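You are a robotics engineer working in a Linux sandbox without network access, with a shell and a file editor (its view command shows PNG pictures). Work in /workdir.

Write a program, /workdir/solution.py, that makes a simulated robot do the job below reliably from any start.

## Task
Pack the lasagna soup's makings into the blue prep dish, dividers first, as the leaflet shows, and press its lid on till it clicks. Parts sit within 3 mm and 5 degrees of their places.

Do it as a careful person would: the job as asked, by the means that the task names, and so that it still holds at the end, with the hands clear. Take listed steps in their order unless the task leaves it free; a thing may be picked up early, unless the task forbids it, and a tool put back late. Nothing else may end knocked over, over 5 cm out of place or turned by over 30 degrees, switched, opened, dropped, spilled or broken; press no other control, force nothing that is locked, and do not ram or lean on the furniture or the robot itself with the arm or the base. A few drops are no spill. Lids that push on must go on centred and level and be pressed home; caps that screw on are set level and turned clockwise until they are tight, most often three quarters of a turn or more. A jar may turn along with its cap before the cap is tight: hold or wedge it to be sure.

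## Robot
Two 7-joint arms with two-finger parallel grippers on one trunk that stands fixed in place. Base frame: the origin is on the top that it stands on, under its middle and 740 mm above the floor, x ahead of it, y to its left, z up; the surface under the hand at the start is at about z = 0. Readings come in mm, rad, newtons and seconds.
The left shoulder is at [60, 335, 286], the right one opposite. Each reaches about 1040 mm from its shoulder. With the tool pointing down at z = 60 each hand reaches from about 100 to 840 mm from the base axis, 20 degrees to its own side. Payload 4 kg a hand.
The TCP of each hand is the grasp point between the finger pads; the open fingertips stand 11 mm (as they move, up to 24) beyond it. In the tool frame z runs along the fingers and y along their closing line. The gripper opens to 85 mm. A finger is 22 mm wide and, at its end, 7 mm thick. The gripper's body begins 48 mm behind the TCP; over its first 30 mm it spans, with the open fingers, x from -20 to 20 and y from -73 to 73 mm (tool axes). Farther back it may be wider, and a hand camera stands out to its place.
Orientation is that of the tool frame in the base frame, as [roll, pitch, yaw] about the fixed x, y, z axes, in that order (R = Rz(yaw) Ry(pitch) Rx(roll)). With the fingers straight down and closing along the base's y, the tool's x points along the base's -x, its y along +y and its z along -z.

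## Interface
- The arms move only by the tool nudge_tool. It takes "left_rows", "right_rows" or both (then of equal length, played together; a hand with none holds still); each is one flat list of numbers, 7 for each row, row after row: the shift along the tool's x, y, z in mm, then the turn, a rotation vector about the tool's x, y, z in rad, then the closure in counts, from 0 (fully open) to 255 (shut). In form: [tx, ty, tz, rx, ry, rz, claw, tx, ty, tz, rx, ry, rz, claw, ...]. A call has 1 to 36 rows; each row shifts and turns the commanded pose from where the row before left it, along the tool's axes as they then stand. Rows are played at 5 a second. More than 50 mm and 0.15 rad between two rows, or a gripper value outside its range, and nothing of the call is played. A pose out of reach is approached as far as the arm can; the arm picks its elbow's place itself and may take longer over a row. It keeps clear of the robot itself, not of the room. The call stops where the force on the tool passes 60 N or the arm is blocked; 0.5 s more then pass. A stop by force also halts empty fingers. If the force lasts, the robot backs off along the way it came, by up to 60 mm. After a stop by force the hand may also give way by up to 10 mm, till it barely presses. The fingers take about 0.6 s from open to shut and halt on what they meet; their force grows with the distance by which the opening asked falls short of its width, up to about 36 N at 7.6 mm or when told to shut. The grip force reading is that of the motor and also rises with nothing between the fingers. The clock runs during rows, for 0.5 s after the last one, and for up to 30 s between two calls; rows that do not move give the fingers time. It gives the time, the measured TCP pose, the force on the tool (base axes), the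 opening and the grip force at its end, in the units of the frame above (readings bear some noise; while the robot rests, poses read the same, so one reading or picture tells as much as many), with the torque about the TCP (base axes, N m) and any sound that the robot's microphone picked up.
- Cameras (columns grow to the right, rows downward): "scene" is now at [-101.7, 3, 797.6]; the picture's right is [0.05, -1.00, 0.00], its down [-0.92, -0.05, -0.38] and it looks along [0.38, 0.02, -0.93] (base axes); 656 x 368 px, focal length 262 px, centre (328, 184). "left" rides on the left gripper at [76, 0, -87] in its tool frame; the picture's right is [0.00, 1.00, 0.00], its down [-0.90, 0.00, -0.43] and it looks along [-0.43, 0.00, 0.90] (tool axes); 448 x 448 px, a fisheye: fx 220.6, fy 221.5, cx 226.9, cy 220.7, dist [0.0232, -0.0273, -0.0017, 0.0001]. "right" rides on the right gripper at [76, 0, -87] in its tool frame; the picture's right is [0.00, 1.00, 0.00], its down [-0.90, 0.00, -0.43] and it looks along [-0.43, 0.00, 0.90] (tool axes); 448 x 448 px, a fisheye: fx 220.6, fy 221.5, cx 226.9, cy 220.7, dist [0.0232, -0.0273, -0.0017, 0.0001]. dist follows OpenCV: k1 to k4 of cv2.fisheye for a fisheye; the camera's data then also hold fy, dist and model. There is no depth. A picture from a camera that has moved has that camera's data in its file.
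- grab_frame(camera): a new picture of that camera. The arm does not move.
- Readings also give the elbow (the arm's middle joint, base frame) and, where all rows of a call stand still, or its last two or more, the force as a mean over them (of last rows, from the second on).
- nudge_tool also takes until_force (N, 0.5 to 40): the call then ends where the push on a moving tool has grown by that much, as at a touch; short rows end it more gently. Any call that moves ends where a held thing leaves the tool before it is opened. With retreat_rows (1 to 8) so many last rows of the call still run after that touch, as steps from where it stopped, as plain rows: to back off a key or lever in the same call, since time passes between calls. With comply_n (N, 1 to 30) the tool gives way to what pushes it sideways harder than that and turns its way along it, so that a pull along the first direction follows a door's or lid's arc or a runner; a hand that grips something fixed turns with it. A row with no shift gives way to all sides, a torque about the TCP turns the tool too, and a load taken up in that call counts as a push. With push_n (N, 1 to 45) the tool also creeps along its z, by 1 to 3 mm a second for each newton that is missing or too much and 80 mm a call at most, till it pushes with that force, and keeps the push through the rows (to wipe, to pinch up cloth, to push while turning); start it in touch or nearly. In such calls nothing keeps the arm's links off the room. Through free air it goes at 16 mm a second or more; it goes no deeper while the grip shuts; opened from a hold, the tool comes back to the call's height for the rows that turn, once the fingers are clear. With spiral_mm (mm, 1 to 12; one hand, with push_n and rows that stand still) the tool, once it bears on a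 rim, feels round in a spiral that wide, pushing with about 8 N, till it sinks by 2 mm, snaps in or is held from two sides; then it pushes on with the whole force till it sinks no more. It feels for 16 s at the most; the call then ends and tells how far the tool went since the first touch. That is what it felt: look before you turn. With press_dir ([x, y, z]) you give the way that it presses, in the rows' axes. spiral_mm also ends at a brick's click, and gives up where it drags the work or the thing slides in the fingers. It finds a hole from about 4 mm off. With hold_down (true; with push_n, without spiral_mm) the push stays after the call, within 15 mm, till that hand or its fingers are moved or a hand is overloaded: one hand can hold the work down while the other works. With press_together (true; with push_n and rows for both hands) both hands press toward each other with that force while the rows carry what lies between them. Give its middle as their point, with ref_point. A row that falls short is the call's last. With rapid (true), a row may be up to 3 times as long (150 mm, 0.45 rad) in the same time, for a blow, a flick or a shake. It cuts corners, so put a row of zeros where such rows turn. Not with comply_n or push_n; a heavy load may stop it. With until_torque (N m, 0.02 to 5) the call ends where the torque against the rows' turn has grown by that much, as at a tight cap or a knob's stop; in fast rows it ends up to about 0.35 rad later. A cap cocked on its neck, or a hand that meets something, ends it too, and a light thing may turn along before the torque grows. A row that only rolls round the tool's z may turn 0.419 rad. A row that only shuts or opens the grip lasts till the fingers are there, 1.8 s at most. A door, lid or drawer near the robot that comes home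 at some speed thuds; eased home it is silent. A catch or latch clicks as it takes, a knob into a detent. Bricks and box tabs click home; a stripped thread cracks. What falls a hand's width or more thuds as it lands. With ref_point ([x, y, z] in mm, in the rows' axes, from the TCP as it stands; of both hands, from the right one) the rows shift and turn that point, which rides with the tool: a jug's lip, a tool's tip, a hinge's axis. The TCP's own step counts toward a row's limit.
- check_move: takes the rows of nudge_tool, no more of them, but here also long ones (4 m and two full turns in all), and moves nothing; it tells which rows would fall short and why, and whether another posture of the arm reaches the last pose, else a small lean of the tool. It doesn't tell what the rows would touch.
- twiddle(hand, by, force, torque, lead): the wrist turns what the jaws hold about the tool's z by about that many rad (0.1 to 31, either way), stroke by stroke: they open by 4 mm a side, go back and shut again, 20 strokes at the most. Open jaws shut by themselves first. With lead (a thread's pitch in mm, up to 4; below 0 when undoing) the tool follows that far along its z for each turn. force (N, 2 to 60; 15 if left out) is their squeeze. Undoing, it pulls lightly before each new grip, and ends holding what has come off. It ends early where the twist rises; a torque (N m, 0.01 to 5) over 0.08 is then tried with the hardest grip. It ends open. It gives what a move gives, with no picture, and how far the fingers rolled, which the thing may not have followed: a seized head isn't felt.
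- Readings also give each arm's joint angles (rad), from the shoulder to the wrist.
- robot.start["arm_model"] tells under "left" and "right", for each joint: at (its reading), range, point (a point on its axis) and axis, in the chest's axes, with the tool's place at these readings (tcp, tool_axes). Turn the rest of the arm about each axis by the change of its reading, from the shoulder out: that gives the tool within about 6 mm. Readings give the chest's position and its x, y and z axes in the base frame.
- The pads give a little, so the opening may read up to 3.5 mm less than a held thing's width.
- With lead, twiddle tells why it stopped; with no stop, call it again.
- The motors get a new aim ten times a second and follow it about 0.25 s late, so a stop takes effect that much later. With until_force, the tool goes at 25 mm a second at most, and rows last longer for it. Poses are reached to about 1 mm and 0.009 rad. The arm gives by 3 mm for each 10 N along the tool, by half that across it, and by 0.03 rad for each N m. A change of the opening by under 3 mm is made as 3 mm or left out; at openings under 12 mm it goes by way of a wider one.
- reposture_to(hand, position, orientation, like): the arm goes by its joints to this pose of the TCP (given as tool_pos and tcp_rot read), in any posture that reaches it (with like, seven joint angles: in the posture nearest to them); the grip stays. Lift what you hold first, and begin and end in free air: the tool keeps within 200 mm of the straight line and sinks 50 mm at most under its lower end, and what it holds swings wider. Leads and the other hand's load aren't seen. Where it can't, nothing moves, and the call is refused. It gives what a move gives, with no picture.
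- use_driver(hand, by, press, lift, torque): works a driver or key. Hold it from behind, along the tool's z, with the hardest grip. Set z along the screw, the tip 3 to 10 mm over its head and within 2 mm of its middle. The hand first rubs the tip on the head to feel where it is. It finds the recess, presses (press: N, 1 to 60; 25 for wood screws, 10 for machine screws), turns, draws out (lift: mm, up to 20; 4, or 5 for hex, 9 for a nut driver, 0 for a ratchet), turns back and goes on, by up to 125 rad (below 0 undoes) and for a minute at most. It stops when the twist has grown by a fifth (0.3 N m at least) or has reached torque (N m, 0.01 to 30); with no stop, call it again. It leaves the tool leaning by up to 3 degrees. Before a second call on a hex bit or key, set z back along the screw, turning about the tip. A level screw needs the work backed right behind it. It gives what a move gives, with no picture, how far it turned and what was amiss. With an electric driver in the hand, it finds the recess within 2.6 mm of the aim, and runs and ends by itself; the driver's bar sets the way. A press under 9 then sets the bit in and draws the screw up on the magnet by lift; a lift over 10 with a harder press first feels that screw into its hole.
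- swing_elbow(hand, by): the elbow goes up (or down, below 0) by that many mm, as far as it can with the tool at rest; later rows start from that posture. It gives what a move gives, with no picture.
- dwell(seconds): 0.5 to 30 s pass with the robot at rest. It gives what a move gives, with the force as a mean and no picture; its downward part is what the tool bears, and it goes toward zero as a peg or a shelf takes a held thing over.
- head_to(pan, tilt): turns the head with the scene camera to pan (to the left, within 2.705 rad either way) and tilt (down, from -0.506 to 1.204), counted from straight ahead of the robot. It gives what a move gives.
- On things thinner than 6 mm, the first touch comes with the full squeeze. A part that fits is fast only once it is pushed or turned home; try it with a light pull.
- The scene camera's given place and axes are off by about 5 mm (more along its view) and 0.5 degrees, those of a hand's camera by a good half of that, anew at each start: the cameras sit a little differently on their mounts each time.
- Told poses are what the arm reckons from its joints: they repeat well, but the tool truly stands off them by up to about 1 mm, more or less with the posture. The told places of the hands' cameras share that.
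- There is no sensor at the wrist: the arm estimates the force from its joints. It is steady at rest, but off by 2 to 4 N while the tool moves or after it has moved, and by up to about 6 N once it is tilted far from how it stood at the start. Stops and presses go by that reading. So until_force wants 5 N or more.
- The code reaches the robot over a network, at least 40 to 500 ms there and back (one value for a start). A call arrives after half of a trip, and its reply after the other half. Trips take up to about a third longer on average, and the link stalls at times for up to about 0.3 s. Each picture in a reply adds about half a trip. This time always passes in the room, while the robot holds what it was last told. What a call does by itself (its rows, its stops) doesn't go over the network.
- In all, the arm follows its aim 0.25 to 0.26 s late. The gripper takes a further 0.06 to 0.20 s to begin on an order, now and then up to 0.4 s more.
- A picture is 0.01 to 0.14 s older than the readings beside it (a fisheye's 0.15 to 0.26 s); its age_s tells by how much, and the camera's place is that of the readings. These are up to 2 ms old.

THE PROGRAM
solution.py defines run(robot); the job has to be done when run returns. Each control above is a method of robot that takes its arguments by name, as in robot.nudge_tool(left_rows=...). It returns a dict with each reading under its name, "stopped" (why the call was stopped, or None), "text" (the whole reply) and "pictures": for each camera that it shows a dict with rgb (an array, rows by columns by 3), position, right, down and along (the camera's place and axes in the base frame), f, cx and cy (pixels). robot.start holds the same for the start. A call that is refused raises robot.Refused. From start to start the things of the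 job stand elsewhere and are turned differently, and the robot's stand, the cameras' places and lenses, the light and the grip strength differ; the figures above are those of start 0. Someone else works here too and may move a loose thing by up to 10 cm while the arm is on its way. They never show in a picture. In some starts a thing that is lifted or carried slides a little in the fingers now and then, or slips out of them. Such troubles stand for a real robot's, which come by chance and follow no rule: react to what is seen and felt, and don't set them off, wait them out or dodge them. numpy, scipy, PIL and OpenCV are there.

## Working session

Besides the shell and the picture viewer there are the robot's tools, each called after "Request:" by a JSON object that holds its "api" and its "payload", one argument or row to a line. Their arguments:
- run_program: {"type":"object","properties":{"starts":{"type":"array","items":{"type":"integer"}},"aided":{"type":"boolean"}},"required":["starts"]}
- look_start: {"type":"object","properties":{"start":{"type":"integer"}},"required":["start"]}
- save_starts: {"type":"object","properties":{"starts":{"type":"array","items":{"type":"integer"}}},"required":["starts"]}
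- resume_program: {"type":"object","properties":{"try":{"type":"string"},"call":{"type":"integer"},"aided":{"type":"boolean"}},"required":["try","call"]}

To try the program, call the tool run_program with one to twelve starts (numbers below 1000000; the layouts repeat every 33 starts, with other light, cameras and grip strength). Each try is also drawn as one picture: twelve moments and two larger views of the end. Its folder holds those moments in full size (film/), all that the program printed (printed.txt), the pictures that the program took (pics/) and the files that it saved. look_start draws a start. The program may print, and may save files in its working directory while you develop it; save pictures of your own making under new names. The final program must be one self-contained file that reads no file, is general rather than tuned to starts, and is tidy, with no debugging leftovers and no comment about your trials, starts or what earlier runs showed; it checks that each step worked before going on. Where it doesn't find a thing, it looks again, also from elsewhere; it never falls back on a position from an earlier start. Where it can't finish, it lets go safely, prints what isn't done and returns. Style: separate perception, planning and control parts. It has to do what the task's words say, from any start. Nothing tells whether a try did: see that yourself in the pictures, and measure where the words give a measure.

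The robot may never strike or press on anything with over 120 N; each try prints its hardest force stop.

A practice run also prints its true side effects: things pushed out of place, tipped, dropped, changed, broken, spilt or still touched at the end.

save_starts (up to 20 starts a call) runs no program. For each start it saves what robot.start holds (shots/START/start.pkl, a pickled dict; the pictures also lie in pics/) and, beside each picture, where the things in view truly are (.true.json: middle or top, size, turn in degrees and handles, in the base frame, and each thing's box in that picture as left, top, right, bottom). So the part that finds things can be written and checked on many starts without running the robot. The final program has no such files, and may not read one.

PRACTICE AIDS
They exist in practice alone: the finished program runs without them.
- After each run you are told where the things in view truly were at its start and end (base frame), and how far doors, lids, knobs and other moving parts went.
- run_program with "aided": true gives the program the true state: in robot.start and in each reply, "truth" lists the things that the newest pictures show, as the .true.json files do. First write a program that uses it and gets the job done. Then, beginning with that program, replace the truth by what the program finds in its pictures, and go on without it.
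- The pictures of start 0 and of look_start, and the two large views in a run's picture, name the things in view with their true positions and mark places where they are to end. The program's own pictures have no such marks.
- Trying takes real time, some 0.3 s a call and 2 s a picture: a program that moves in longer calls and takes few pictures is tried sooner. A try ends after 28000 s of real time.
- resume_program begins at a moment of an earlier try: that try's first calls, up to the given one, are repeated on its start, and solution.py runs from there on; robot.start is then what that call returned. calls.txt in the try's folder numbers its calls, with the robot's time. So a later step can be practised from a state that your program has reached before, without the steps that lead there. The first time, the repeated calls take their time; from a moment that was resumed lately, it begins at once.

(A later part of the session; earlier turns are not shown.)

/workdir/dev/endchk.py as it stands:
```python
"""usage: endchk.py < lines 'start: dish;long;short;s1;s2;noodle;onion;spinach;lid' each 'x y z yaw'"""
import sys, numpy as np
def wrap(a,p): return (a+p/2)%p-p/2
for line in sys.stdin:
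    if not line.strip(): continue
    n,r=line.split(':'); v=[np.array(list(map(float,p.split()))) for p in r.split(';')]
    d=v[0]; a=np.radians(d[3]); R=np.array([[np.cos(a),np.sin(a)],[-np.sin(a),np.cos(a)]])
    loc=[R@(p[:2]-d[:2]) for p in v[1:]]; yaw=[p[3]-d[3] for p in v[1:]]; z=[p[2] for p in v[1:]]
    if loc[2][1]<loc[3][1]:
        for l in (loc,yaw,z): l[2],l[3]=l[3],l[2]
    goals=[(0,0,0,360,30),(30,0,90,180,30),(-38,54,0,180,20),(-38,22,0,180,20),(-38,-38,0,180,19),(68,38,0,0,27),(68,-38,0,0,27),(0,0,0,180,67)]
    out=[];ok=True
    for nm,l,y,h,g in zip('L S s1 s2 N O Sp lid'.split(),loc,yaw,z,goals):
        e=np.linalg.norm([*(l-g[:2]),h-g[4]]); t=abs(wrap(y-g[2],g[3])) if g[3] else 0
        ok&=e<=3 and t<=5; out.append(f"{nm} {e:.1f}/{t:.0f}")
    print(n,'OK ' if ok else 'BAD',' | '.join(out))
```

Request:
{"api": "run_program", "payload": {
  "starts": [614,615,617,618,620,621,622,623,624,626,612,606],
  "aided": false
}}

```text
start 614: the program ran to its end; ended at 355 s after 235 calls; force stops 0; side effects: none; picture: runs/066_start614/film.png
truly, at the start (base frame, mm): prep dish middle [452.0, -131.0, 29.0], turned 98.0 degrees; long divider middle [287.0, -319.0, 30.0], turned -90.0 degrees; short divider middle [239.0, -319.0, 30.0], turned -90.0 degrees; browned sausage middle [437.0, 229.0, 19.0], turned -97.0 degrees; browned sausage middle [486.0, 220.0, 19.0], turned -102.0 degrees; lasagna noodle bundle middle [225.0, 190.0, 13.0], turned -56.0 degrees; onion tub middle [446.0, 55.0, 21.0], turned 38.0 degrees; spinach tub middle [272.0, -161.0, 21.0], turned -54.0 degrees; dish lid middle [545.0, -490.0, 17.0], turned 14.0 degrees; oblong plate middle [461.0, 225.0, 6.0], turned -100.0 degrees; leaflet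 middle [688.0, -11.0, 133.0], turned -86.0 degrees; divider holder middle [263.0, -319.0, 10.0], turned -90.0 degrees
truly, at the end (base frame, mm): prep dish middle [452.0, -130.0, 29.0], turned 98.0 degrees; long divider middle [452.0, -130.0, 30.0], turned 98.0 degrees; short divider middle [447.0, -100.0, 30.0], turned -172.0 degrees; browned sausage middle [403.0, -174.0, 20.0], turned -82.0 degrees; browned sausage middle [437.0, -171.0, 20.0], turned -82.0 degrees; lasagna noodle bundle middle [494.0, -162.0, 19.0], turned -81.0 degrees; onion tub middle [405.0, -68.0, 27.0], turned 1.0 degrees; spinach tub middle [479.0, -58.0, 27.0], turned -60.0 degrees; dish lid middle [452.0, -130.0, 67.0], turned 98.0 degrees; leaflet middle [688.0, -11.0, 133.0], turned -86.0 degrees; divider holder middle [263.0, -319.0, 10.0], turned -90.0 degrees; oblong plate middle [461.0, 225.0, 6.0], turned -100.0 degrees
All is packed and the lid is on.

start 615: the program ran to its end; ended at 421 s after 269 calls; force stops 0; side effects: none; picture: runs/066_start615/film.png
truly, at the start (base frame, mm): prep dish middle [321.0, -100.0, 29.0], turned 45.0 degrees; long divider middle [349.0, -407.0, 30.0], turned -97.0 degrees; short divider middle [301.0, -401.0, 30.0], turned -97.0 degrees; browned sausage middle [467.0, 254.0, 19.0], turned -82.0 degrees; browned sausage middle [517.0, 258.0, 19.0], turned -87.0 degrees; lasagna noodle bundle middle [311.0, 346.0, 13.0], turned -85.0 degrees; onion tub middle [114.0, 156.0, 21.0], turned -79.0 degrees; spinach tub middle [313.0, 103.0, 21.0], turned -144.0 degrees; dish lid middle [501.0, -499.0, 17.0], turned 93.0 degrees; leaflet middle [645.0, -93.0, 133.0], turned -91.0 degrees; divider holder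 middle [325.0, -404.0, 10.0], turned -97.0 degrees; oblong plate middle [492.0, 256.0, 6.0], turned -85.0 degrees
truly, at the end (base frame, mm): prep dish middle [324.0, -98.0, 29.0], turned 45.0 degrees; long divider middle [324.0, -99.0, 30.0], turned 45.0 degrees; short divider middle [346.0, -77.0, 30.0], turned -45.0 degrees; browned sausage middle [259.0, -87.0, 20.0], turned -135.0 degrees; browned sausage middle [282.0, -111.0, 20.0], turned -135.0 degrees; lasagna noodle bundle middle [324.0, -152.0, 19.0], turned -134.0 degrees; onion tub middle [345.0, -23.0, 27.0], turned -146.0 degrees; spinach tub middle [398.0, -77.0, 27.0], turned 156.0 degrees; dish lid middle [324.0, -98.0, 67.0], turned -135.0 degrees; leaflet middle [645.0, -93.0, 133.0], turned -91.0 degrees; divider holder middle [325.0, -404.0, 10.0], turned -97.0 degrees; oblong plate middle [492.0, 256.0, 6.0], turned -85.0 degrees
first sausage: it is not in the fingers
All is packed and the lid is on.

start 617: the program ran to its end; ended at 510 s after 330 calls; force stops 0; side effects: none; picture: runs/066_start617/film.png
truly, at the start (base frame, mm): prep dish middle [429.0, 1.0, 29.0], turned 85.0 degrees; long divider middle [181.0, -183.0, 30.0], turned -73.0 degrees; short divider middle [135.0, -197.0, 30.0], turned -73.0 degrees; browned sausage middle [384.0, 250.0, 19.0], turned -76.0 degrees; browned sausage middle [433.0, 260.0, 19.0], turned -81.0 degrees; lasagna noodle bundle middle [204.0, 475.0, 13.0], turned 94.0 degrees; onion tub middle [257.0, 8.0, 21.0], turned -159.0 degrees; spinach tub middle [163.0, 233.0, 21.0], turned 130.0 degrees; dish lid middle [431.0, -320.0, 17.0], turned -177.0 degrees; oblong plate middle [408.0, 255.0, 6.0],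 turned -79.0 degrees; leaflet middle [671.0, 41.0, 133.0], turned -94.0 degrees
truly, at the end (base frame, mm): prep dish middle [429.0, 4.0, 29.0], turned 85.0 degrees; long divider middle [429.0, 4.0, 30.0], turned 86.0 degrees; short divider middle [431.0, 34.0, 30.0], turned -5.0 degrees; browned sausage middle [405.0, -32.0, 20.0], turned -95.0 degrees; browned sausage middle [372.0, -29.0, 20.0], turned -94.0 degrees; lasagna noodle bundle middle [465.0, -38.0, 19.0], turned 85.0 degrees; onion tub middle [397.0, 75.0, 27.0], turned 151.0 degrees; spinach tub middle [473.0, 68.0, 27.0], turned 81.0 degrees; dish lid middle [429.0, 4.0, 67.0], turned -95.0 degrees; leaflet middle [671.0, 41.0, 133.0], turned -94.0 degrees; oblong plate middle [408.0, 255.0, 6.0], turned -79.0 degrees; divider holder middle [158.0, -190.0, 10.0], turned -73.0 degrees
short divider: it is not in the fingers
short divider: it is not in the fingers
second sausage: the left arm was stopped on its way
All is packed and the lid is on.

start 618: the program ran to its end; ended at 472 s after 230 calls; force stops 0; side effects: none; picture: runs/066_start618/film.png
truly, at the start (base frame, mm): prep dish middle [252.0, -55.0, 29.0], turned -118.0 degrees; long divider middle [286.0, -328.0, 30.0], turned -67.0 degrees; short divider middle [242.0, -347.0, 30.0], turned -67.0 degrees; browned sausage middle [442.0, 281.0, 19.0], turned -87.0 degrees; browned sausage middle [492.0, 281.0, 19.0], turned -92.0 degrees; lasagna noodle bundle middle [454.0, 33.0, 13.0], turned 175.0 degrees; onion tub middle [177.0, 194.0, 21.0], turned 165.0 degrees; spinach tub middle [477.0, 134.0, 21.0], turned -128.0 degrees; dish lid middle [580.0, -386.0, 17.0], turned -27.0 degrees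; leaflet middle [658.0, -3.0, 133.0], turned -92.0 degrees; oblong plate middle [467.0, 281.0, 6.0], turned -90.0 degrees; divider holder middle [264.0, -338.0, 10.0], turned -67.0 degrees
truly, at the end (base frame, mm): prep dish middle [251.0, -57.0, 29.0], turned -118.0 degrees; long divider middle [251.0, -57.0, 30.0], turned -118.0 degrees; short divider middle [237.0, -83.0, 30.0], turned -28.0 degrees; browned sausage middle [317.0, -49.0, 20.0], turned -118.0 degrees; browned sausage middle [289.0, -33.0, 20.0], turned -118.0 degrees; lasagna noodle bundle middle [234.0, -6.0, 19.0], turned 61.0 degrees; onion tub middle [252.0, -135.0, 27.0], turned -150.0 degrees; spinach tub middle [186.0, -100.0, 27.0], turned -173.0 degrees; dish lid middle [251.0, -57.0, 67.0], turned 62.0 degrees; divider holder middle [264.0, -338.0, 10.0], turned -67.0 degrees; leaflet middle [658.0, -3.0, 133.0], turned -92.0 degrees; oblong plate middle [467.0, 281.0, 6.0], turned -90.0 degrees
All is packed and the lid is on.

start 620: the program ran to its end; ended at 392 s after 234 calls; force stops 0; side effects: none; picture: runs/066_start620/film.png
truly, at the start (base frame, mm): prep dish middle [366.0, 200.0, 29.0], turned -174.0 degrees; long divider middle [180.0, -179.0, 30.0], turned -113.0 degrees; short divider middle [136.0, -161.0, 30.0], turned -113.0 degrees; browned sausage middle [370.0, 442.0, 19.0], turned -78.0 degrees; browned sausage middle [420.0, 450.0, 19.0], turned -83.0 degrees; lasagna noodle bundle middle [110.0, 446.0, 13.0], turned -161.0 degrees; onion tub middle [242.0, 348.0, 21.0], turned -146.0 degrees; spinach tub middle [275.0, 21.0, 21.0], turned 113.0 degrees; dish lid middle [470.0, -269.0, 17.0], turned -21.0 degrees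; oblong plate middle [395.0, 446.0, 6.0], turned -81.0 degrees; leaflet middle [647.0, 127.0, 133.0], turned -88.0 degrees; divider holder middle [158.0, -170.0, 10.0], turned -113.0 degrees
truly, at the end (base frame, mm): prep dish middle [368.0, 199.0, 29.0], turned -174.0 degrees; long divider middle [368.0, 200.0, 30.0], turned -174.0 degrees; short divider middle [338.0, 196.0, 30.0], turned -84.0 degrees; browned sausage middle [412.0, 149.0, 20.0], turned -174.0 degrees; browned sausage middle [409.0, 181.0, 20.0], turned -174.0 degrees; lasagna noodle bundle middle [400.0, 241.0, 19.0], turned -174.0 degrees; onion tub middle [305.0, 154.0, 27.0], turned -155.0 degrees; spinach tub middle [296.0, 229.0, 27.0], turned 74.0 degrees; dish lid middle [368.0, 199.0, 67.0], turned 6.0 degrees; leaflet middle [647.0, 127.0, 133.0], turned -88.0 degrees; oblong plate middle [395.0, 446.0, 6.0], turned -81.0 degrees
All is packed and the lid is on.

start 621: the program ran to its end; ended at 421 s after 257 calls; force stops 0; side effects: none; picture: runs/066_start621/film.png
truly, at the start (base frame, mm): prep dish middle [298.0, -17.0, 29.0], turned -79.0 degrees; long divider middle [253.0, -317.0, 30.0], turned -113.0 degrees; short divider middle [209.0, -298.0, 30.0], turned -113.0 degrees; browned sausage middle [315.0, 375.0, 19.0], turned -90.0 degrees; browned sausage middle [365.0, 372.0, 19.0], turned -95.0 degrees; lasagna noodle bundle middle [320.0, 198.0, 13.0], turned -98.0 degrees; onion tub middle [189.0, 351.0, 21.0], turned -126.0 degrees; spinach tub middle [101.0, 21.0, 21.0], turned -133.0 degrees; dish lid middle [436.0, -400.0, 17.0], turned -4.0 degrees; leaflet middle [636.0, 3.0, 133.0], turned -85.0 degrees; divider holder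 middle [231.0, -307.0, 10.0], turned -113.0 degrees; oblong plate middle [340.0, 373.0, 6.0], turned -93.0 degrees
truly, at the end (base frame, mm): prep dish middle [299.0, -17.0, 29.0], turned -79.0 degrees; long divider middle [298.0, -18.0, 30.0], turned -79.0 degrees; short divider middle [305.0, -47.0, 30.0], turned -169.0 degrees; browned sausage middle [346.0, 31.0, 20.0], turned -80.0 degrees; browned sausage middle [313.0, 25.0, 20.0], turned -82.0 degrees; lasagna noodle bundle middle [252.0, 13.0, 19.0], turned -78.0 degrees; onion tub middle [349.0, -76.0, 27.0], turned -130.0 degrees; spinach tub middle [276.0, -92.0, 27.0], turned 161.0 degrees; dish lid middle [299.0, -17.0, 67.0], turned 101.0 degrees; leaflet middle [636.0, 3.0, 133.0], turned -85.0 degrees; divider holder middle [231.0, -307.0, 10.0], turned -113.0 degrees; oblong plate middle [340.0, 373.0, 6.0], turned -93.0 degrees
second sausage: the left arm was stopped on its way
All is packed and the lid is on.

start 622: the program ran to its end; ended at 471 s after 257 calls; force stops 0; side effects: none; picture: runs/066_start622/film.png
truly, at the start (base frame, mm): prep dish middle [215.0, 142.0, 29.0], turned 23.0 degrees; long divider middle [224.0, -199.0, 30.0], turned -121.0 degrees; short divider middle [183.0, -174.0, 30.0], turned -121.0 degrees; browned sausage middle [384.0, 406.0, 19.0], turned -103.0 degrees; browned sausage middle [432.0, 393.0, 19.0], turned -108.0 degrees; lasagna noodle bundle middle [226.0, 444.0, 13.0], turned 82.0 degrees; onion tub middle [416.0, 235.0, 21.0], turned -12.0 degrees; spinach tub middle [278.0, -51.0, 21.0], turned 86.0 degrees; dish lid middle [491.0, -337.0, 17.0], turned -127.0 degrees; oblong plate middle [408.0, 400.0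, 6.0], turned -106.0 degrees; leaflet middle [712.0, 45.0, 133.0], turned -89.0 degrees; divider holder middle [204.0, -187.0, 10.0], turned -121.0 degrees
truly, at the end (base frame, mm): prep dish middle [217.0, 143.0, 29.0], turned 23.0 degrees; long divider middle [217.0, 143.0, 30.0], turned 23.0 degrees; short divider middle [245.0, 155.0, 30.0], turned -67.0 degrees; browned sausage middle [161.0, 177.0, 20.0], turned -157.0 degrees; browned sausage middle [174.0, 148.0, 20.0], turned -157.0 degrees; lasagna noodle bundle middle [197.0, 93.0, 19.0], turned 24.0 degrees; onion tub middle [264.0, 205.0, 27.0], turned -4.0 degrees; spinach tub middle [295.0, 135.0, 27.0], turned 125.0 degrees; dish lid middle [217.0, 143.0, 67.0], turned 23.0 degrees; oblong plate middle [408.0, 400.0, 6.0], turned -106.0 degrees; divider holder middle [204.0, -187.0, 10.0], turned -121.0 degrees
All is packed and the lid is on.

start 623: the program ran to its end; ended at 433 s after 256 calls; force stops 0; side effects: none; picture: runs/066_start623/film.png
truly, at the start (base frame, mm): prep dish middle [288.0, 120.0, 29.0], turned 151.0 degrees; long divider middle [197.0, -169.0, 30.0], turned -123.0 degrees; short divider middle [157.0, -143.0, 30.0], turned -123.0 degrees; browned sausage middle [480.0, 404.0, 19.0], turned -69.0 degrees; browned sausage middle [527.0, 420.0, 19.0], turned -74.0 degrees; lasagna noodle bundle middle [237.0, 328.0, 13.0], turned 155.0 degrees; onion tub middle [477.0, -103.0, 21.0], turned -144.0 degrees; spinach tub middle [490.0, 135.0, 21.0], turned -106.0 degrees; dish lid middle [488.0, -335.0, 17.0], turned 107.0 degrees; leaflet middle [688.0, 43.0, 133.0], turned -83.0 degrees; oblong plate middle [503.0, 412.0, 6.0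], turned -72.0 degrees; divider holder middle [177.0, -156.0, 10.0], turned -123.0 degrees
truly, at the end (base frame, mm): prep dish middle [287.0, 120.0, 29.0], turned 151.0 degrees; long divider middle [287.0, 120.0, 30.0], turned 151.0 degrees; short divider middle [260.0, 134.0, 30.0], turned -119.0 degrees; browned sausage middle [292.0, 54.0, 20.0], turned 151.0 degrees; browned sausage middle [308.0, 82.0, 20.0], turned 151.0 degrees; lasagna noodle bundle middle [339.0, 135.0, 19.0], turned 152.0 degrees; onion tub middle [210.0, 119.0, 27.0], turned -98.0 degrees; spinach tub middle [246.0, 186.0, 27.0], turned -61.0 degrees; dish lid middle [287.0, 120.0, 67.0], turned 151.0 degrees; divider holder middle [177.0, -156.0, 10.0], turned -123.0 degrees; oblong plate middle [503.0, 412.0, 6.0], turned -72.0 degrees; leaflet middle [688.0, 43.0, 133.0], turned -83.0 degrees
All is packed and the lid is on.

start 624: the program ran to its end; ended at 418 s after 227 calls; force stops 0; side effects: none; picture: runs/066_start624/film.png
truly, at the start (base frame, mm): prep dish middle [406.0, 115.0, 29.0], turned -17.0 degrees; long divider middle [229.0, -197.0, 30.0], turned -82.0 degrees; short divider middle [181.0, -204.0, 30.0], turned -82.0 degrees; browned sausage middle [400.0, 408.0, 19.0], turned -108.0 degrees; browned sausage middle [447.0, 390.0, 19.0], turned -113.0 degrees; lasagna noodle bundle middle [208.0, 291.0, 13.0], turned -3.0 degrees; onion tub middle [191.0, 186.0, 21.0], turned -94.0 degrees; spinach tub middle [181.0, 38.0, 21.0], turned 59.0 degrees; dish lid middle [407.0, -333.0, 17.0], turned -3.0 degrees; oblong plate middle [424.0, 399.0, 6.0], turned -111.0 degrees; leaflet middle [697.0, 91.0, 133.0], turned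 -89.0 degrees; divider holder middle [205.0, -200.0, 10.0], turned -82.0 degrees
truly, at the end (base frame, mm): prep dish middle [407.0, 115.0, 29.0], turned -17.0 degrees; long divider middle [407.0, 115.0, 30.0], turned -17.0 degrees; short divider middle [435.0, 105.0, 30.0], turned -107.0 degrees; browned sausage middle [386.0, 178.0, 20.0], turned 163.0 degrees; browned sausage middle [376.0, 147.0, 20.0], turned 163.0 degrees; lasagna noodle bundle middle [359.0, 91.0, 19.0], turned -18.0 degrees; onion tub middle [483.0, 131.0, 27.0], turned -156.0 degrees; spinach tub middle [461.0, 59.0, 27.0], turned 57.0 degrees; dish lid middle [407.0, 115.0, 67.0], turned -17.0 degrees; leaflet middle [697.0, 91.0, 133.0], turned -89.0 degrees; oblong plate middle [424.0, 399.0, 6.0], turned -111.0 degrees; divider holder middle [206.0, -200.0, 10.0], turned -81.0 degrees
All is packed and the lid is on.

start 626: the program ran to its end; ended at 480 s after 285 calls; force stops 0; side effects: none; picture: runs/066_start626/film.png
truly, at the start (base frame, mm): prep dish middle [327.0, -44.0, 29.0], turned 168.0 degrees; long divider middle [258.0, -347.0, 30.0], turned -100.0 degrees; short divider middle [210.0, -339.0, 30.0], turned -100.0 degrees; browned sausage middle [396.0, 278.0, 19.0], turned -105.0 degrees; browned sausage middle [443.0, 262.0, 19.0], turned -110.0 degrees; lasagna noodle bundle middle [224.0, 195.0, 13.0], turned -5.0 degrees; onion tub middle [90.0, 232.0, 21.0], turned -142.0 degrees; spinach tub middle [147.0, 117.0, 21.0], turned -168.0 degrees; dish lid middle [476.0, -355.0, 17.0], turned -173.0 degrees; oblong plate middle [420.0, 270.0, 6.0], turned -108.0 degrees; leaflet middle [674.0, -17.0, 133.0], turned -82.0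 degrees; divider holder middle [234.0, -343.0, 10.0], turned -100.0 degrees
truly, at the end (base frame, mm): prep dish middle [329.0, -44.0, 29.0], turned 168.0 degrees; long divider middle [329.0, -44.0, 30.0], turned 168.0 degrees; short divider middle [300.0, -37.0, 30.0], turned -102.0 degrees; browned sausage middle [354.0, -105.0, 20.0], turned 168.0 degrees; browned sausage middle [362.0, -74.0, 20.0], turned 168.0 degrees; lasagna noodle bundle middle [375.0, -16.0, 19.0], turned -12.0 degrees; onion tub middle [254.0, -67.0, 27.0], turned 118.0 degrees; spinach tub middle [270.0, 7.0, 27.0], turned -135.0 degrees; dish lid middle [329.0, -44.0, 67.0], turned 168.0 degrees; leaflet middle [674.0, -17.0, 133.0], turned -82.0 degrees; divider holder middle [234.0, -343.0, 10.0], turned -100.0 degrees; oblong plate middle [420.0, 270.0, 6.0], turned -108.0 degrees
first sausage: the left arm was stopped on its way
onion tub: the right arm was stopped on its way
All is packed and the lid is on.

start 612: the program ran to its end; ended at 377 s after 235 calls; force stops 0; side effects: none; picture: runs/066_start612/film.png
truly, at the start (base frame, mm): prep dish middle [439.0, -89.0, 29.0], turned 99.0 degrees; long divider middle [297.0, -260.0, 30.0], turned -83.0 degrees; short divider middle [250.0, -265.0, 30.0], turned -83.0 degrees; browned sausage middle [452.0, 286.0, 19.0], turned -85.0 degrees; browned sausage middle [502.0, 288.0, 19.0], turned -90.0 degrees; lasagna noodle bundle middle [222.0, 131.0, 13.0], turned 20.0 degrees; onion tub middle [325.0, 293.0, 21.0], turned 159.0 degrees; spinach tub middle [464.0, 127.0, 21.0], turned -74.0 degrees; dish lid middle [510.0, -450.0, 17.0], turned 169.0 degrees; divider holder middle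 [273.0, -262.0, 10.0], turned -83.0 degrees; leaflet middle [671.0, 54.0, 133.0], turned -90.0 degrees; oblong plate middle [477.0, 287.0, 6.0], turned -88.0 degrees
truly, at the end (base frame, mm): prep dish middle [439.0, -87.0, 29.0], turned 99.0 degrees; long divider middle [439.0, -88.0, 30.0], turned 99.0 degrees; short divider middle [434.0, -58.0, 30.0], turned -171.0 degrees; browned sausage middle [423.0, -127.0, 20.0], turned -81.0 degrees; browned sausage middle [390.0, -134.0, 20.0], turned -81.0 degrees; lasagna noodle bundle middle [483.0, -119.0, 19.0], turned -82.0 degrees; onion tub middle [391.0, -25.0, 27.0], turned 123.0 degrees; spinach tub middle [465.0, -14.0, 27.0], turned -109.0 degrees; dish lid middle [439.0, -87.0, 67.0], turned -81.0 degrees; leaflet middle [671.0, 54.0, 133.0], turned -90.0 degrees; divider holder middle [273.0, -262.0, 10.0], turned -83.0 degrees; oblong plate middle [477.0, 287.0, 6.0], turned -88.0 degrees
All is packed and the lid is on.

start 606: the program ran to its end; ended at 558 s after 287 calls; force stops 0; side effects: none; picture: runs/066_start606/film.png
truly, at the start (base frame, mm): prep dish middle [147.0, 74.0, 29.0], turned -87.0 degrees; long divider middle [252.0, -328.0, 30.0], turned -117.0 degrees; short divider middle [209.0, -306.0, 30.0], turned -117.0 degrees; browned sausage middle [438.0, 357.0, 19.0], turned -121.0 degrees; browned sausage middle [480.0, 330.0, 19.0], turned -126.0 degrees; lasagna noodle bundle middle [146.0, 428.0, 13.0], turned 163.0 degrees; onion tub middle [382.0, 76.0, 21.0], turned -4.0 degrees; spinach tub middle [245.0, 259.0, 21.0], turned 109.0 degrees; dish lid middle [481.0, -363.0, 17.0], turned 9.0 degrees; leaflet middle [614.0, 3.0, 133.0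], turned -93.0 degrees; oblong plate middle [459.0, 343.0, 6.0], turned -124.0 degrees; divider holder middle [230.0, -317.0, 10.0], turned -117.0 degrees
truly, at the end (base frame, mm): prep dish middle [147.0, 72.0, 29.0], turned -87.0 degrees; long divider middle [147.0, 72.0, 30.0], turned -87.0 degrees; short divider middle [149.0, 42.0, 30.0], turned -177.0 degrees; browned sausage middle [167.0, 110.0, 20.0], turned 93.0 degrees; browned sausage middle [199.0, 112.0, 20.0], turned -87.0 degrees; lasagna noodle bundle middle [106.0, 109.0, 19.0], turned 93.0 degrees; onion tub middle [188.0, 6.0, 27.0], turned 44.0 degrees; spinach tub middle [112.0, 2.0, 27.0], turned 8.0 degrees; dish lid middle [147.0, 72.0, 67.0], turned 93.0 degrees; divider holder middle [230.0, -317.0, 10.0], turned -117.0 degrees
first sausage: the left arm was stopped on its way
All is packed and the lid is on.
```

```bash
cd /workdir; python dev/endchk.py <<'E'
614: 452 -130 29 98;452 -130 30 98;447 -100 30 -172;403 -174 20 -82;437 -171 20 -82;494 -162 19 -81;405 -68 27 1;479 -58 27 -60;452 -130 67 98
615: 324 -98 29 45;324 -99 30 45;346 -77 30 -45;259 -87 20 -135;282 -111 20 -135;324 -152 19 -134;345 -23 27 -146;398 -77 27 156;324 -98 67 -135
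617: 429 4 29 85;429 4 30 86;431 34 30 -5;405 -32 20 -95;372 -29 20 -94;465 -38 19 85;397 75 27 151;473 68 27 81;429 4 67 -95
618: 251 -57 29 -118;251 -57 30 -118;237 -83 30 -28;317 -49 20 -118;289 -33 20 -118;234 -6 19 61;252 -135 27 -150;186 -100 27 -173;251 -57 67 62
620: 368 199 29 -174;368 200 30 -174;338 196 30 -84;412 149 20 -174;409 181 20 -174;400 241 19 -174;305 154 27 -155;296 229 27 74;368 199 67 6
621: 299 -17 29 -79;298 -18 30 -79;305 -47 30 -169;346 31 20 -80;313 25 20 -82;252 13 19 -78;349 -76 27 -130;276 -92 27 161;299 -17 67 101
622: 217 143 29 23;217 143 30 23;245 155 30 -67;161 177 20 -157;174 148 20 -157;197 93 19 24;264 205 27 -4;295 135 27 125;217 143 67 23
623: 287 120 29 151;287 120 30 151;260 134 30 -119;292 54 20 151;308 82 20 151;339 135 19 152;210 119 27 -98;246 186 27 -61;287 120 67 151
624: 407 115 29 -17;407 115 30 -17;435 105 30 -107;386 178 20 163;376 147 20 163;359 91 19 -18;483 131 27 -156;461 59 27 57;407 115 67 -17
626: 329 -44 29 168;329 -44 30 168;300 -37 30 -102;354 -105 20 168;362 -74 20 168;375 -16 19 -12;254 -67 27 118;270 7 27 -135;329 -44 67 168
612: 439 -87 29 99;439 -88 30 99;434 -58 30 -171;423 -127 20 -81;390 -134 20 -81;483 -119 19 -82;391 -25 27 123;465 -14 27 -109;439 -87 67 -81
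606: 147 72 29 -87;147 72 30 -87;149 42 30 -177;167 110 20 93;199 112 20 -87;106 109 19 93;188 6 27 44;112 2 27 8;147 72 67 93
E
ls runs/066_start617 runs/066_start617/film; grep -n -i "thud\|stop" runs/066_start626/calls.txt | head -20
```

```text
614 OK  L 0.0/0 | S 0.9/0 | s1 1.4/0 | s2 1.5/0 | N 1.0/1 | O 0.1/0 | Sp 1.3/0 | lid 0.0/0
615 OK  L 1.0/0 | S 0.8/0 | s1 0.3/0 | s2 1.7/0 | N 0.3/1 | O 0.2/0 | Sp 1.0/0 | lid 0.0/0
617 OK  L 0.0/1 | S 0.6/0 | s1 0.2/1 | s2 1.2/0 | N 1.7/0 | O 0.1/0 | Sp 0.5/0 | lid 0.0/0
618 OK  L 0.0/0 | S 0.5/0 | s1 0.5/0 | s2 1.1/0 | N 1.3/1 | O 0.6/0 | Sp 0.9/0 | lid 0.0/0
620 OK  L 1.0/0 | S 0.2/0 | s1 0.6/0 | s2 0.9/0 | N 1.8/0 | O 0.7/0 | Sp 0.8/0 | lid 0.0/0
621 OK  L 1.4/0 | S 0.6/0 | s1 1.3/1 | s2 0.6/3 | N 2.4/1 | O 0.6/0 | Sp 1.7/0 | lid 0.0/0
622 OK  L 0.0/0 | S 0.5/0 | s1 0.9/0 | s2 0.7/0 | N 0.2/1 | O 0.9/0 | Sp 0.7/0 | lid 0.0/0
623 OK  L 0.0/0 | S 0.9/0 | s1 2.1/0 | s2 1.6/0 | N 0.4/1 | O 1.2/0 | Sp 0.2/0 | lid 0.0/0
624 OK  L 0.0/0 | S 1.4/0 | s1 0.5/0 | s2 1.1/0 | N 1.3/1 | O 0.5/0 | Sp 0.2/0 | lid 0.0/0
626 OK  L 0.0/0 | S 0.8/0 | s1 1.0/0 | s2 0.7/0 | N 1.6/0 | O 0.6/0 | Sp 0.5/0 | lid 0.0/0
612 OK  L 1.0/0 | S 0.7/0 | s1 1.9/0 | s2 1.0/0 | N 0.7/1 | O 0.8/0 | Sp 0.9/0 | lid 0.0/0
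606 OK  L 0.0/0 | S 0.4/0 | s1 0.8/0 | s2 1.1/0 | N 1.5/0 | O 0.5/0 | Sp 0.6/0 | lid 0.0/0
runs/066_start617:
calls.txt
film
film.png
pics
printed.txt
solution.py

runs/066_start617/film:
00_0s.png
01_30s.png
02_60s.png
03_83s.png
04_109s.png
05_142s.png
06_168s.png
07_209s.png
08_264s.png
09_333s.png
10_417s.png
11_510s.png
```

View /workdir/runs/066_start617/film.png

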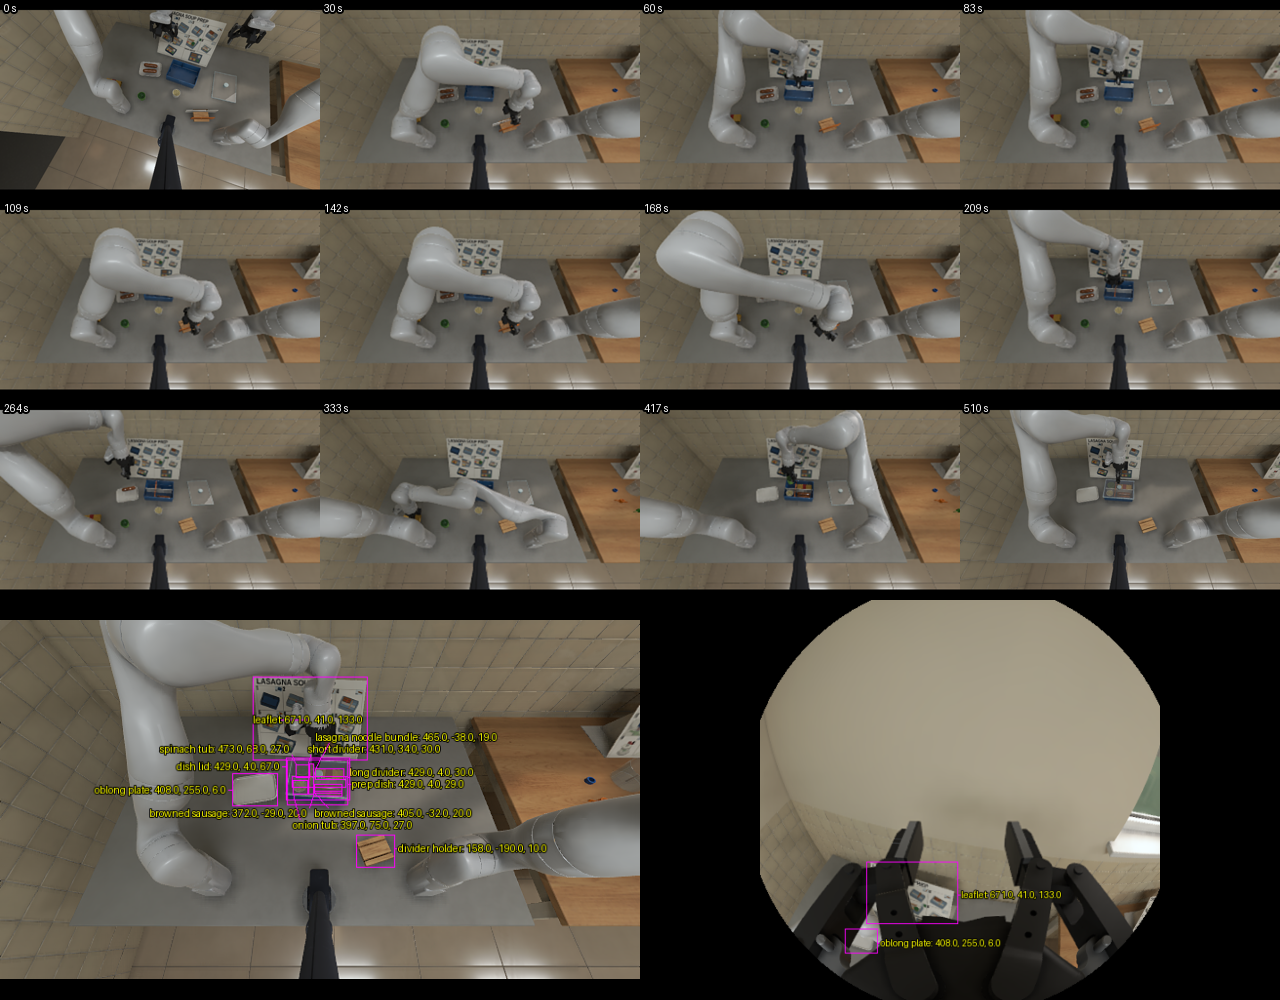

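```bash
cd /workdir; head -c 700 runs/066_start626/calls.txt; echo; for s in 615 617 621 626 606; do echo == $s; cat runs/066_start$s/printed.txt; grep -n -i "stop\|left the\|thud\|slip\|heard" runs/066_start$s/calls.txt | cut -c1-200 | head -8; done; cmp solution.py runs/066_start617/solution.py && echo same
```

```text
1 2.5 s reposture_to
2 4.8 s reposture_to
3 7.7 s reposture_to
4 10.5 s reposture_to
5 11.8 s head_to
6 12.0 s grab_frame
7 18.7 s reposture_to
8 20.8 s reposture_to
9 22.0 s dwell
10 22.2 s grab_frame
11 29.4 s reposture_to
12 30.9 s nudge_tool
13 31.1 s check_move
14 32.2 s dwell
15 32.4 s grab_frame
16 34.5 s nudge_tool
17 38.6 s nudge_tool
18 38.8 s grab_frame
19 40.5 s nudge_tool
20 42.5 s nudge_tool
21 49.1 s reposture_to
22 50.3 s dwell
23 50.5 s grab_frame
24 51.7 s nudge_tool
25 53.4 s nudge_tool
26 54.6 s dwell
27 54.8 s grab_frame
28 56.1 s nudge_tool
29 57.5 s nudge_tool
30 58.6 s nudge_tool
31 60.1 s nudge_tool
32 62.6 s nudge_tool
33 64.3 s nudge_tool
34 66.4 s nudge_tool
35 68
== 615
first sausage: it is not in the fingers
All is packed and the lid is on.
== 617
short divider: it is not in the fingers
short divider: it is not in the fingers
second sausage: the left arm was stopped on its way
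All is packed and the lid is on.
== 621
second sausage: the left arm was stopped on its way
All is packed and the lid is on.
== 626
first sausage: the left arm was stopped on its way
onion tub: the right arm was stopped on its way
All is packed and the lid is on.
== 606
first sausage: the left arm was stopped on its way
All is packed and the lid is on.
same
```

```bash
cd /workdir; cat src/a_geometry.py | head -40; grep -n "#" solution.py | grep -v "^[0-9]*:# ====" | cut -c1-170
```

```text
"""Pack the lasagna soup's makings into the blue prep dish and press its lid on.

Parts of this file: geometry, the things of the job, perception, planning, control, the job.
Lengths are in mm and angles in rad. A pose is a 4 x 4 matrix, in the base frame unless told otherwise.
"""
import itertools
from contextlib import suppress
from dataclasses import dataclass, replace
from functools import cache, cached_property

import cv2
import numpy as np
from scipy import ndimage
from scipy.spatial import ConvexHull
from scipy.spatial.transform import Rotation

# ======================================================================================================
# Geometry
# ======================================================================================================

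X, Y, Z = np.eye(3)


def unit(v):
    return v / np.maximum(np.linalg.norm(v, axis=-1, keepdims=True), 1e-12)


def wrap(angle, period=2 * np.pi):
    return (angle + period / 2) % period - period / 2


def rotation(rotvec):
    return cv2.Rodrigues(np.array(rotvec, float))[0]


def rotvec_of(matrix):
    return Rotation.from_matrix(matrix[:3, :3]).as_rotvec()


def pose_of(position=(0, 0, 0), rotvec=(0, 0, 0)):
18:# Geometry
160:# The things of the job
163:FLOOR, DIVIDER_TOP, RIM = 6.0, 54.0, 58.0  # heights in the dish
164:PLATE, PLATE_RIM = 5.0, 12.0  # the heights of the plate on which the sausages wait
165:CROSSING = 30.0  # where the dividers cross, along the dish from its middle
166:SLOT = 24.0  # from the holder's middle to each of its slots
167:SKIRT, LID_TOP, KNOB = 8.0, 11.0, 34.0  # the lid's inner depth, the height of its plate, its knob's width
168:SHEET_FOOT, SHEET_TOP = np.array([0, -96.5, 0]), np.array([0, 44.5, 265])  # the leaflet's slope
186:    period: float  # it looks the same after this turn
187:    place: np.ndarray = None  # its pose in the dish, as the leaflet shows it
189:    rest: float = 0.0  # the height of its underside where it waits
190:    pose: np.ndarray = None  # where it was last seen
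191:    sided: bool = False  # whether it is known which way round it stands
193:    lost: bool = False  # it is somewhere near `pose`, any way up
195:    attempts: int = 0  # to take it
196:    tried_grips: tuple = ()  # those with which it was to be taken while it lay awkwardly
332:# Perception: pictures and their tints
335:FISHEYE_FIELD = 1.02  # how far from the axis a fisheye's picture is usable
336:TABLE = np.array([[-120.0, -680.0], [860.0, 680.0]])  # the part of the top on which things are looked for
491:# Perception: matching patterns of tints
494:UNSEEN = 0.3  # what a probe reads where the picture tells nothing
536:# Perception: fitting outlines to edges
568:    slack: float = 0.5  # how far, in mm, the real edge may stray from it
597:    support: float  # the share of the outline in sight that lies on edges
598:    seen: float  # the share of the outline that is in sight
625:                    bloom = sample(view.glare, found - 1.5 * normals)  # a glaring patch looks wider than it is
642:# Perception: what the things look like
829:IN_DISH_BIAS = {"sausage": 0.5}  # how much farther along the dish a shape seems to lie than it does
849:ATTITUDES = {  # how a thing that has fallen may lie; the first few are the ways on a bare table
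857:LIFTS = (3.0, 18.0, 36.0, 54.0)  # how high its lowest point may be
858:BULKS = {  # the tints inside of a thing
878:# Perception: finding and measuring the things
881:MOUNT = pose_of((76.3, 0, -87.3), -Y * 0.445) @ flat_pose(0, 0, 0, np.pi / 2)  # a hand's camera in the tool frame
906:          "noodles": 0.5, "onion": 0.58, "spinach": 0.5, "lid": 0.4}  # the least score of a pattern that is there
907:SUPPORTED = 0.6  # the least share of an outline that lies on edges where the thing is there
908:GLIMPSED = 0.45  # the same in the dish's shade, behind the lid or in a hand
1030:        if not poses and thing is not self.kit.dish:  # glare may have spoilt its colours or a part of its edges
1097:        if part.period == ROUND and fits:  # its pattern tells little about the way that it points
1162:# Planning: the arms' kinematics
1167:WRIST = 309.5  # from the TCP back to the wrist's middle
1277:# Planning: grips, postures and routes
1280:CARRY = 135.0  # the TCP's height between things
1281:PARKED = np.array([0.2, -0.2, 0.0, 0.65, 0.0, 1.3])  # the hand stands high over its own side
1283:SLOPE_DRIFT = 18.0  # per rad of slope, how far the underside of a thing moves on as it comes to lie flat
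1285:PAD_GIVE = 1.0  # how far a dragged part stays behind the pads
1292:    width: float  # between the pads
1293:    opening: float  # on the way down to it
1294:    squeeze: float  # the opening asked while it is held
1295:    tips: float  # the fingertips' height over its underside
1296:    offsets: tuple = (0.0,)  # where along its x it may be taken
1297:    lowest_tips: float = 0.0  # in the dish the fingertips must stay this high, for want of room beside it
1298:    pitches: tuple = PITCHES  # how far the tool may lean along it
1299:    slope: float = 0.0  # it is let go with one end lower by this angle
1318:    depths: tuple  # how far the fingertips go beyond its middle
1358:    grip: np.ndarray  # the tool's pose in the part's frame
1359:    source: np.ndarray  # the part's pose, turned as the grip needs it
1360:    posture: np.ndarray  # the arm's, over it at carrying height
1507:        if self.kit.leaflet.pose is not None:  # a wall may stand right behind it
1654:# Control
1657:TOUCH, FIRM, STRONG, HARD = 10.0, 16.0, 28.0, 40.0  # newtons
1776:# The job
1781:NEARBY = 200.0  # things this near to a part may be in the way of the hand that takes it
1782:ALLOWED = (1.9, 2.3, 2.8)  # how far a part may seem from its place, at first and later; the measure errs a little
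1784:IN_GROOVES = 4.5  # a divider that seems this near to its place is held there by its grooves
1796:    grip: np.ndarray  # the tool's pose in the part's frame
1798:    source: np.ndarray = None  # where it may be put back
1799:    place: np.ndarray = None  # its pose in the dish, the way round that suits the arm
1829:    # ---- Getting about
1871:    # ---- Looking
1949:    # ---- Taking
2027:    # ---- Things that lie awkwardly
2113:    # ---- Putting into the dish
2272:    # ---- Giving up a try
```

```bash
cd /workdir; cp solution.py dev/final_tested.py; python - <<'E'
for s in (615,617,621,626,606):
    L=[l.split() for l in open(f'runs/066_start{s}/calls.txt') if l.strip()]
    for i in range(1,len(L)-1):
        if L[i][3]=='dwell' and L[i+1][3]!='grab_frame':
            print(s,[(l[0],l[1],l[3]) for l in L[i-3:i+3]])
E
cat > solution.py <<'E'
def run(robot):
    s = robot.start
    print("stopped:", s["stopped"], "| heard:", s.get("heard"), "| gaps:", s["left_finger_gap"], s["right_finger_gap"], "| z:", s["left_tool_pos"][2], s["right_tool_pos"][2])
E
```

```text
615 [('99', '164.1', 'nudge_tool'), ('100', '165.3', 'nudge_tool'), ('101', '166.5', 'nudge_tool'), ('102', '167.7', 'dwell'), ('103', '169.3', 'nudge_tool'), ('104', '171.5', 'reposture_to')]
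615 [('264', '413.5', 'nudge_tool'), ('265', '415.1', 'nudge_tool'), ('266', '416.6', 'nudge_tool'), ('267', '417.7', 'dwell'), ('268', '418.8', 'nudge_tool'), ('269', '420.6', 'nudge_tool')]
617 [('67', '118.6', 'nudge_tool'), ('68', '120.4', 'nudge_tool'), ('69', '121.6', 'nudge_tool'), ('70', '122.7', 'dwell'), ('71', '124.6', 'reposture_to'), ('72', '126.2', 'nudge_tool')]
617 [('92', '152.4', 'nudge_tool'), ('93', '154.2', 'nudge_tool'), ('94', '155.4', 'nudge_tool'), ('95', '156.6', 'dwell'), ('96', '158.6', 'reposture_to'), ('97', '160.4', 'nudge_tool')]
617 [('166', '256.4', 'nudge_tool'), ('167', '258.6', 'nudge_tool'), ('168', '259.8', 'reposture_to'), ('169', '260.9', 'dwell'), ('170', '262.2', 'nudge_tool'), ('171', '264.4', 'reposture_to')]
617 [('325', '502.4', 'nudge_tool'), ('326', '504.0', 'nudge_tool'), ('327', '505.4', 'nudge_tool'), ('328', '506.6', 'dwell'), ('329', '507.6', 'nudge_tool'), ('330', '509.6', 'nudge_tool')]
621 [('99', '160.2', 'nudge_tool'), ('100', '162.4', 'nudge_tool'), ('101', '166.9', 'reposture_to'), ('102', '168.0', 'dwell'), ('103', '169.3', 'nudge_tool'), ('104', '171.2', 'reposture_to')]
621 [('252', '413.4', 'nudge_tool'), ('253', '415.0', 'nudge_tool'), ('254', '416.5', 'nudge_tool'), ('255', '417.7', 'dwell'), ('256', '418.7', 'nudge_tool'), ('257', '420.6', 'nudge_tool')]
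626 [('71', '125.5', 'nudge_tool'), ('72', '127.8', 'nudge_tool'), ('73', '130.2', 'reposture_to'), ('74', '131.4', 'dwell'), ('75', '132.7', 'nudge_tool'), ('76', '135.0', 'reposture_to')]
626 [('189', '324.1', 'nudge_tool'), ('190', '326.1', 'nudge_tool'), ('191', '328.5', 'reposture_to'), ('192', '329.7', 'dwell'), ('193', '331.0', 'nudge_tool'), ('194', '333.5', 'reposture_to')]
626 [('280', '472.8', 'nudge_tool'), ('281', '474.5', 'nudge_tool'), ('282', '476.2', 'nudge_tool'), ('283', '477.4', 'dwell'), ('284', '478.4', 'nudge_tool'), ('285', '480.3', 'nudge_tool')]
606 [('73', '140.4', 'nudge_tool'), ('74', '142.9', 'nudge_tool'), ('75', '144.8', 'reposture_to'), ('76', '146.2', 'dwell'), ('77', '147.6', 'nudge_tool'), ('78', '150.0', 'reposture_to')]
606 [('282', '549.9', 'nudge_tool'), ('283', '551.8', 'nudge_tool'), ('284', '553.6', 'nudge_tool'), ('285', '554.9', 'dwell'), ('286', '556.1', 'nudge_tool'), ('287', '558.1', 'nudge_tool')]
```

Request:
{"api": "resume_program", "payload": {
  "try": "066_start615",
  "call": 100
}}

```text
start 615: the program ran to its end; ended at 165 s after 0 calls; force stops 0; side effects: none; picture: runs/067_start615/film.png
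truly, at the start (base frame, mm): prep dish middle [321.0, -100.0, 29.0], turned 45.0 degrees; long divider middle [349.0, -407.0, 30.0], turned -97.0 degrees; short divider middle [301.0, -401.0, 30.0], turned -97.0 degrees; browned sausage middle [467.0, 254.0, 19.0], turned -82.0 degrees; browned sausage middle [517.0, 258.0, 19.0], turned -87.0 degrees; lasagna noodle bundle middle [311.0, 346.0, 13.0], turned -85.0 degrees; onion tub middle [114.0, 156.0, 21.0], turned -79.0 degrees; spinach tub middle [313.0, 103.0, 21.0], turned -144.0 degrees; dish lid middle [501.0, -499.0, 17.0], turned 93.0 degrees; leaflet middle [645.0, -93.0, 133.0], turned -91.0 degrees; divider holder middle [325.0, -404.0, 10.0], turned -97.0 degrees; oblong plate middle [492.0, 256.0, 6.0], turned -85.0 degrees
truly, at the end (base frame, mm): prep dish middle [324.0, -99.0, 29.0], turned 45.0 degrees; long divider middle [324.0, -99.0, 30.0], turned 45.0 degrees; short divider middle [346.0, -78.0, 30.0], turned -45.0 degrees; browned sausage middle [467.0, 254.0, 19.0], turned -82.0 degrees; browned sausage middle [517.0, 258.0, 19.0], turned -87.0 degrees; lasagna noodle bundle middle [311.0, 346.0, 13.0], turned -85.0 degrees; onion tub middle [114.0, 156.0, 21.0], turned -79.0 degrees; spinach tub middle [313.0, 103.0, 21.0], turned -144.0 degrees; dish lid middle [501.0, -499.0, 17.0], turned 93.0 degrees; oblong plate middle [492.0, 256.0, 6.0], turned -85.0 degrees; leaflet middle [645.0, -93.0, 133.0], turned -91.0 degrees
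stopped: stopped in row 4 (left hand): the held thing left the tool; the commanded pose is now the measured one | heard: None | gaps: 20.5 85.2 | z: 92.7 925.8
```

Request:
{"api": "resume_program", "payload": {
  "try": "066_start617",
  "call": 68
}}

```text
start 617: the program ran to its end; ended at 120 s after 0 calls; force stops 0; side effects: none; picture: runs/068_start617/film.png
truly, at the start (base frame, mm): prep dish middle [429.0, 1.0, 29.0], turned 85.0 degrees; long divider middle [181.0, -183.0, 30.0], turned -73.0 degrees; short divider middle [135.0, -197.0, 30.0], turned -73.0 degrees; browned sausage middle [384.0, 250.0, 19.0], turned -76.0 degrees; browned sausage middle [433.0, 260.0, 19.0], turned -81.0 degrees; lasagna noodle bundle middle [204.0, 475.0, 13.0], turned 94.0 degrees; onion tub middle [257.0, 8.0, 21.0], turned -159.0 degrees; spinach tub middle [163.0, 233.0, 21.0], turned 130.0 degrees; dish lid middle [431.0, -320.0, 17.0], turned -177.0 degrees; oblong plate middle [408.0, 255.0, 6.0], turned -79.0 degrees; leaflet middle [671.0, 41.0, 133.0], turned -94.0 degrees
truly, at the end (base frame, mm): prep dish middle [429.0, 4.0, 29.0], turned 85.0 degrees; long divider middle [430.0, 4.0, 30.0], turned 85.0 degrees; short divider middle [135.0, -195.0, 30.0], turned -73.0 degrees; browned sausage middle [384.0, 250.0, 19.0], turned -76.0 degrees; browned sausage middle [433.0, 260.0, 19.0], turned -81.0 degrees; lasagna noodle bundle middle [204.0, 475.0, 13.0], turned 94.0 degrees; onion tub middle [257.0, 8.0, 21.0], turned -159.0 degrees; spinach tub middle [163.0, 233.0, 21.0], turned 130.0 degrees; dish lid middle [431.0, -320.0, 17.0], turned -177.0 degrees; divider holder middle [158.0, -190.0, 10.0], turned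 -73.0 degrees
stopped: stopped in row 7 (left hand): the held thing left the tool; the commanded pose is now the measured one | heard: None | gaps: 0.0 85.3 | z: 136.0 925.9
```

Request:
{"api": "resume_program", "payload": {
  "try": "066_start617",
  "call": 93
}}

```text
start 617: the program ran to its end; ended at 154 s after 0 calls; force stops 0; side effects: prep short is still touched; picture: runs/069_start617/film.png
truly, at the start (base frame, mm): prep dish middle [429.0, 1.0, 29.0], turned 85.0 degrees; long divider middle [181.0, -183.0, 30.0], turned -73.0 degrees; short divider middle [135.0, -197.0, 30.0], turned -73.0 degrees; browned sausage middle [384.0, 250.0, 19.0], turned -76.0 degrees; browned sausage middle [433.0, 260.0, 19.0], turned -81.0 degrees; lasagna noodle bundle middle [204.0, 475.0, 13.0], turned 94.0 degrees; onion tub middle [257.0, 8.0, 21.0], turned -159.0 degrees; spinach tub middle [163.0, 233.0, 21.0], turned 130.0 degrees; dish lid middle [431.0, -320.0, 17.0], turned -177.0 degrees; oblong plate middle [408.0, 255.0, 6.0], turned -79.0 degrees; leaflet middle [671.0, 41.0, 133.0], turned -94.0 degrees
truly, at the end (base frame, mm): prep dish middle [429.0, 4.0, 29.0], turned 85.0 degrees; long divider middle [430.0, 4.0, 30.0], turned 85.0 degrees; short divider middle [135.0, -195.0, 106.0], turned -73.0 degrees; browned sausage middle [384.0, 250.0, 19.0], turned -76.0 degrees; browned sausage middle [433.0, 260.0, 19.0], turned -81.0 degrees; lasagna noodle bundle middle [204.0, 475.0, 13.0], turned 94.0 degrees; onion tub middle [257.0, 8.0, 21.0], turned -159.0 degrees; spinach tub middle [163.0, 233.0, 21.0], turned 130.0 degrees; dish lid middle [431.0, -320.0, 17.0], turned -177.0 degrees; divider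 holder middle [158.0, -190.0, 10.0], turned -73.0 degrees
stopped: None | heard: None | gaps: 4.1 85.3 | z: 134.9 925.9
```

Request:
{"api": "resume_program", "payload": {
  "try": "066_start617",
  "call": 168
}}

```text
start 617: the program ran to its end; ended at 260 s after 0 calls; force stops 0; side effects: prep sausage is still touched; picture: runs/070_start617/film.png
truly, at the start (base frame, mm): prep dish middle [429.0, 1.0, 29.0], turned 85.0 degrees; long divider middle [181.0, -183.0, 30.0], turned -73.0 degrees; short divider middle [135.0, -197.0, 30.0], turned -73.0 degrees; browned sausage middle [384.0, 250.0, 19.0], turned -76.0 degrees; browned sausage middle [433.0, 260.0, 19.0], turned -81.0 degrees; lasagna noodle bundle middle [204.0, 475.0, 13.0], turned 94.0 degrees; onion tub middle [257.0, 8.0, 21.0], turned -159.0 degrees; spinach tub middle [163.0, 233.0, 21.0], turned 130.0 degrees; dish lid middle [431.0, -320.0, 17.0], turned -177.0 degrees; oblong plate middle [408.0, 255.0, 6.0], turned -79.0 degrees; leaflet middle [671.0, 41.0, 133.0], turned -94.0 degrees
truly, at the end (base frame, mm): prep dish middle [429.0, 4.0, 29.0], turned 85.0 degrees; long divider middle [429.0, 3.0, 30.0], turned 85.0 degrees; short divider middle [428.0, 33.0, 57.0], turned -4.0 degrees; browned sausage middle [404.0, -29.0, 107.0], turned -95.0 degrees; browned sausage middle [485.0, 140.0, 14.0], turned -20.0 degrees; lasagna noodle bundle middle [204.0, 475.0, 13.0], turned 94.0 degrees; onion tub middle [257.0, 8.0, 21.0], turned -159.0 degrees; spinach tub middle [163.0, 233.0, 21.0], turned 130.0 degrees; dish lid middle [431.0, -320.0, 17.0], turned -177.0 degrees; leaflet middle [671.0, 41.0, 133.0], turned -94.0 degrees; oblong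 plate middle [408.0, 255.0, 6.0], turned -79.0 degrees; divider holder middle [158.0, -190.0, 10.0], turned -73.0 degrees
stopped: None | heard: None | gaps: 24.1 85.3 | z: 134.7 925.9
```

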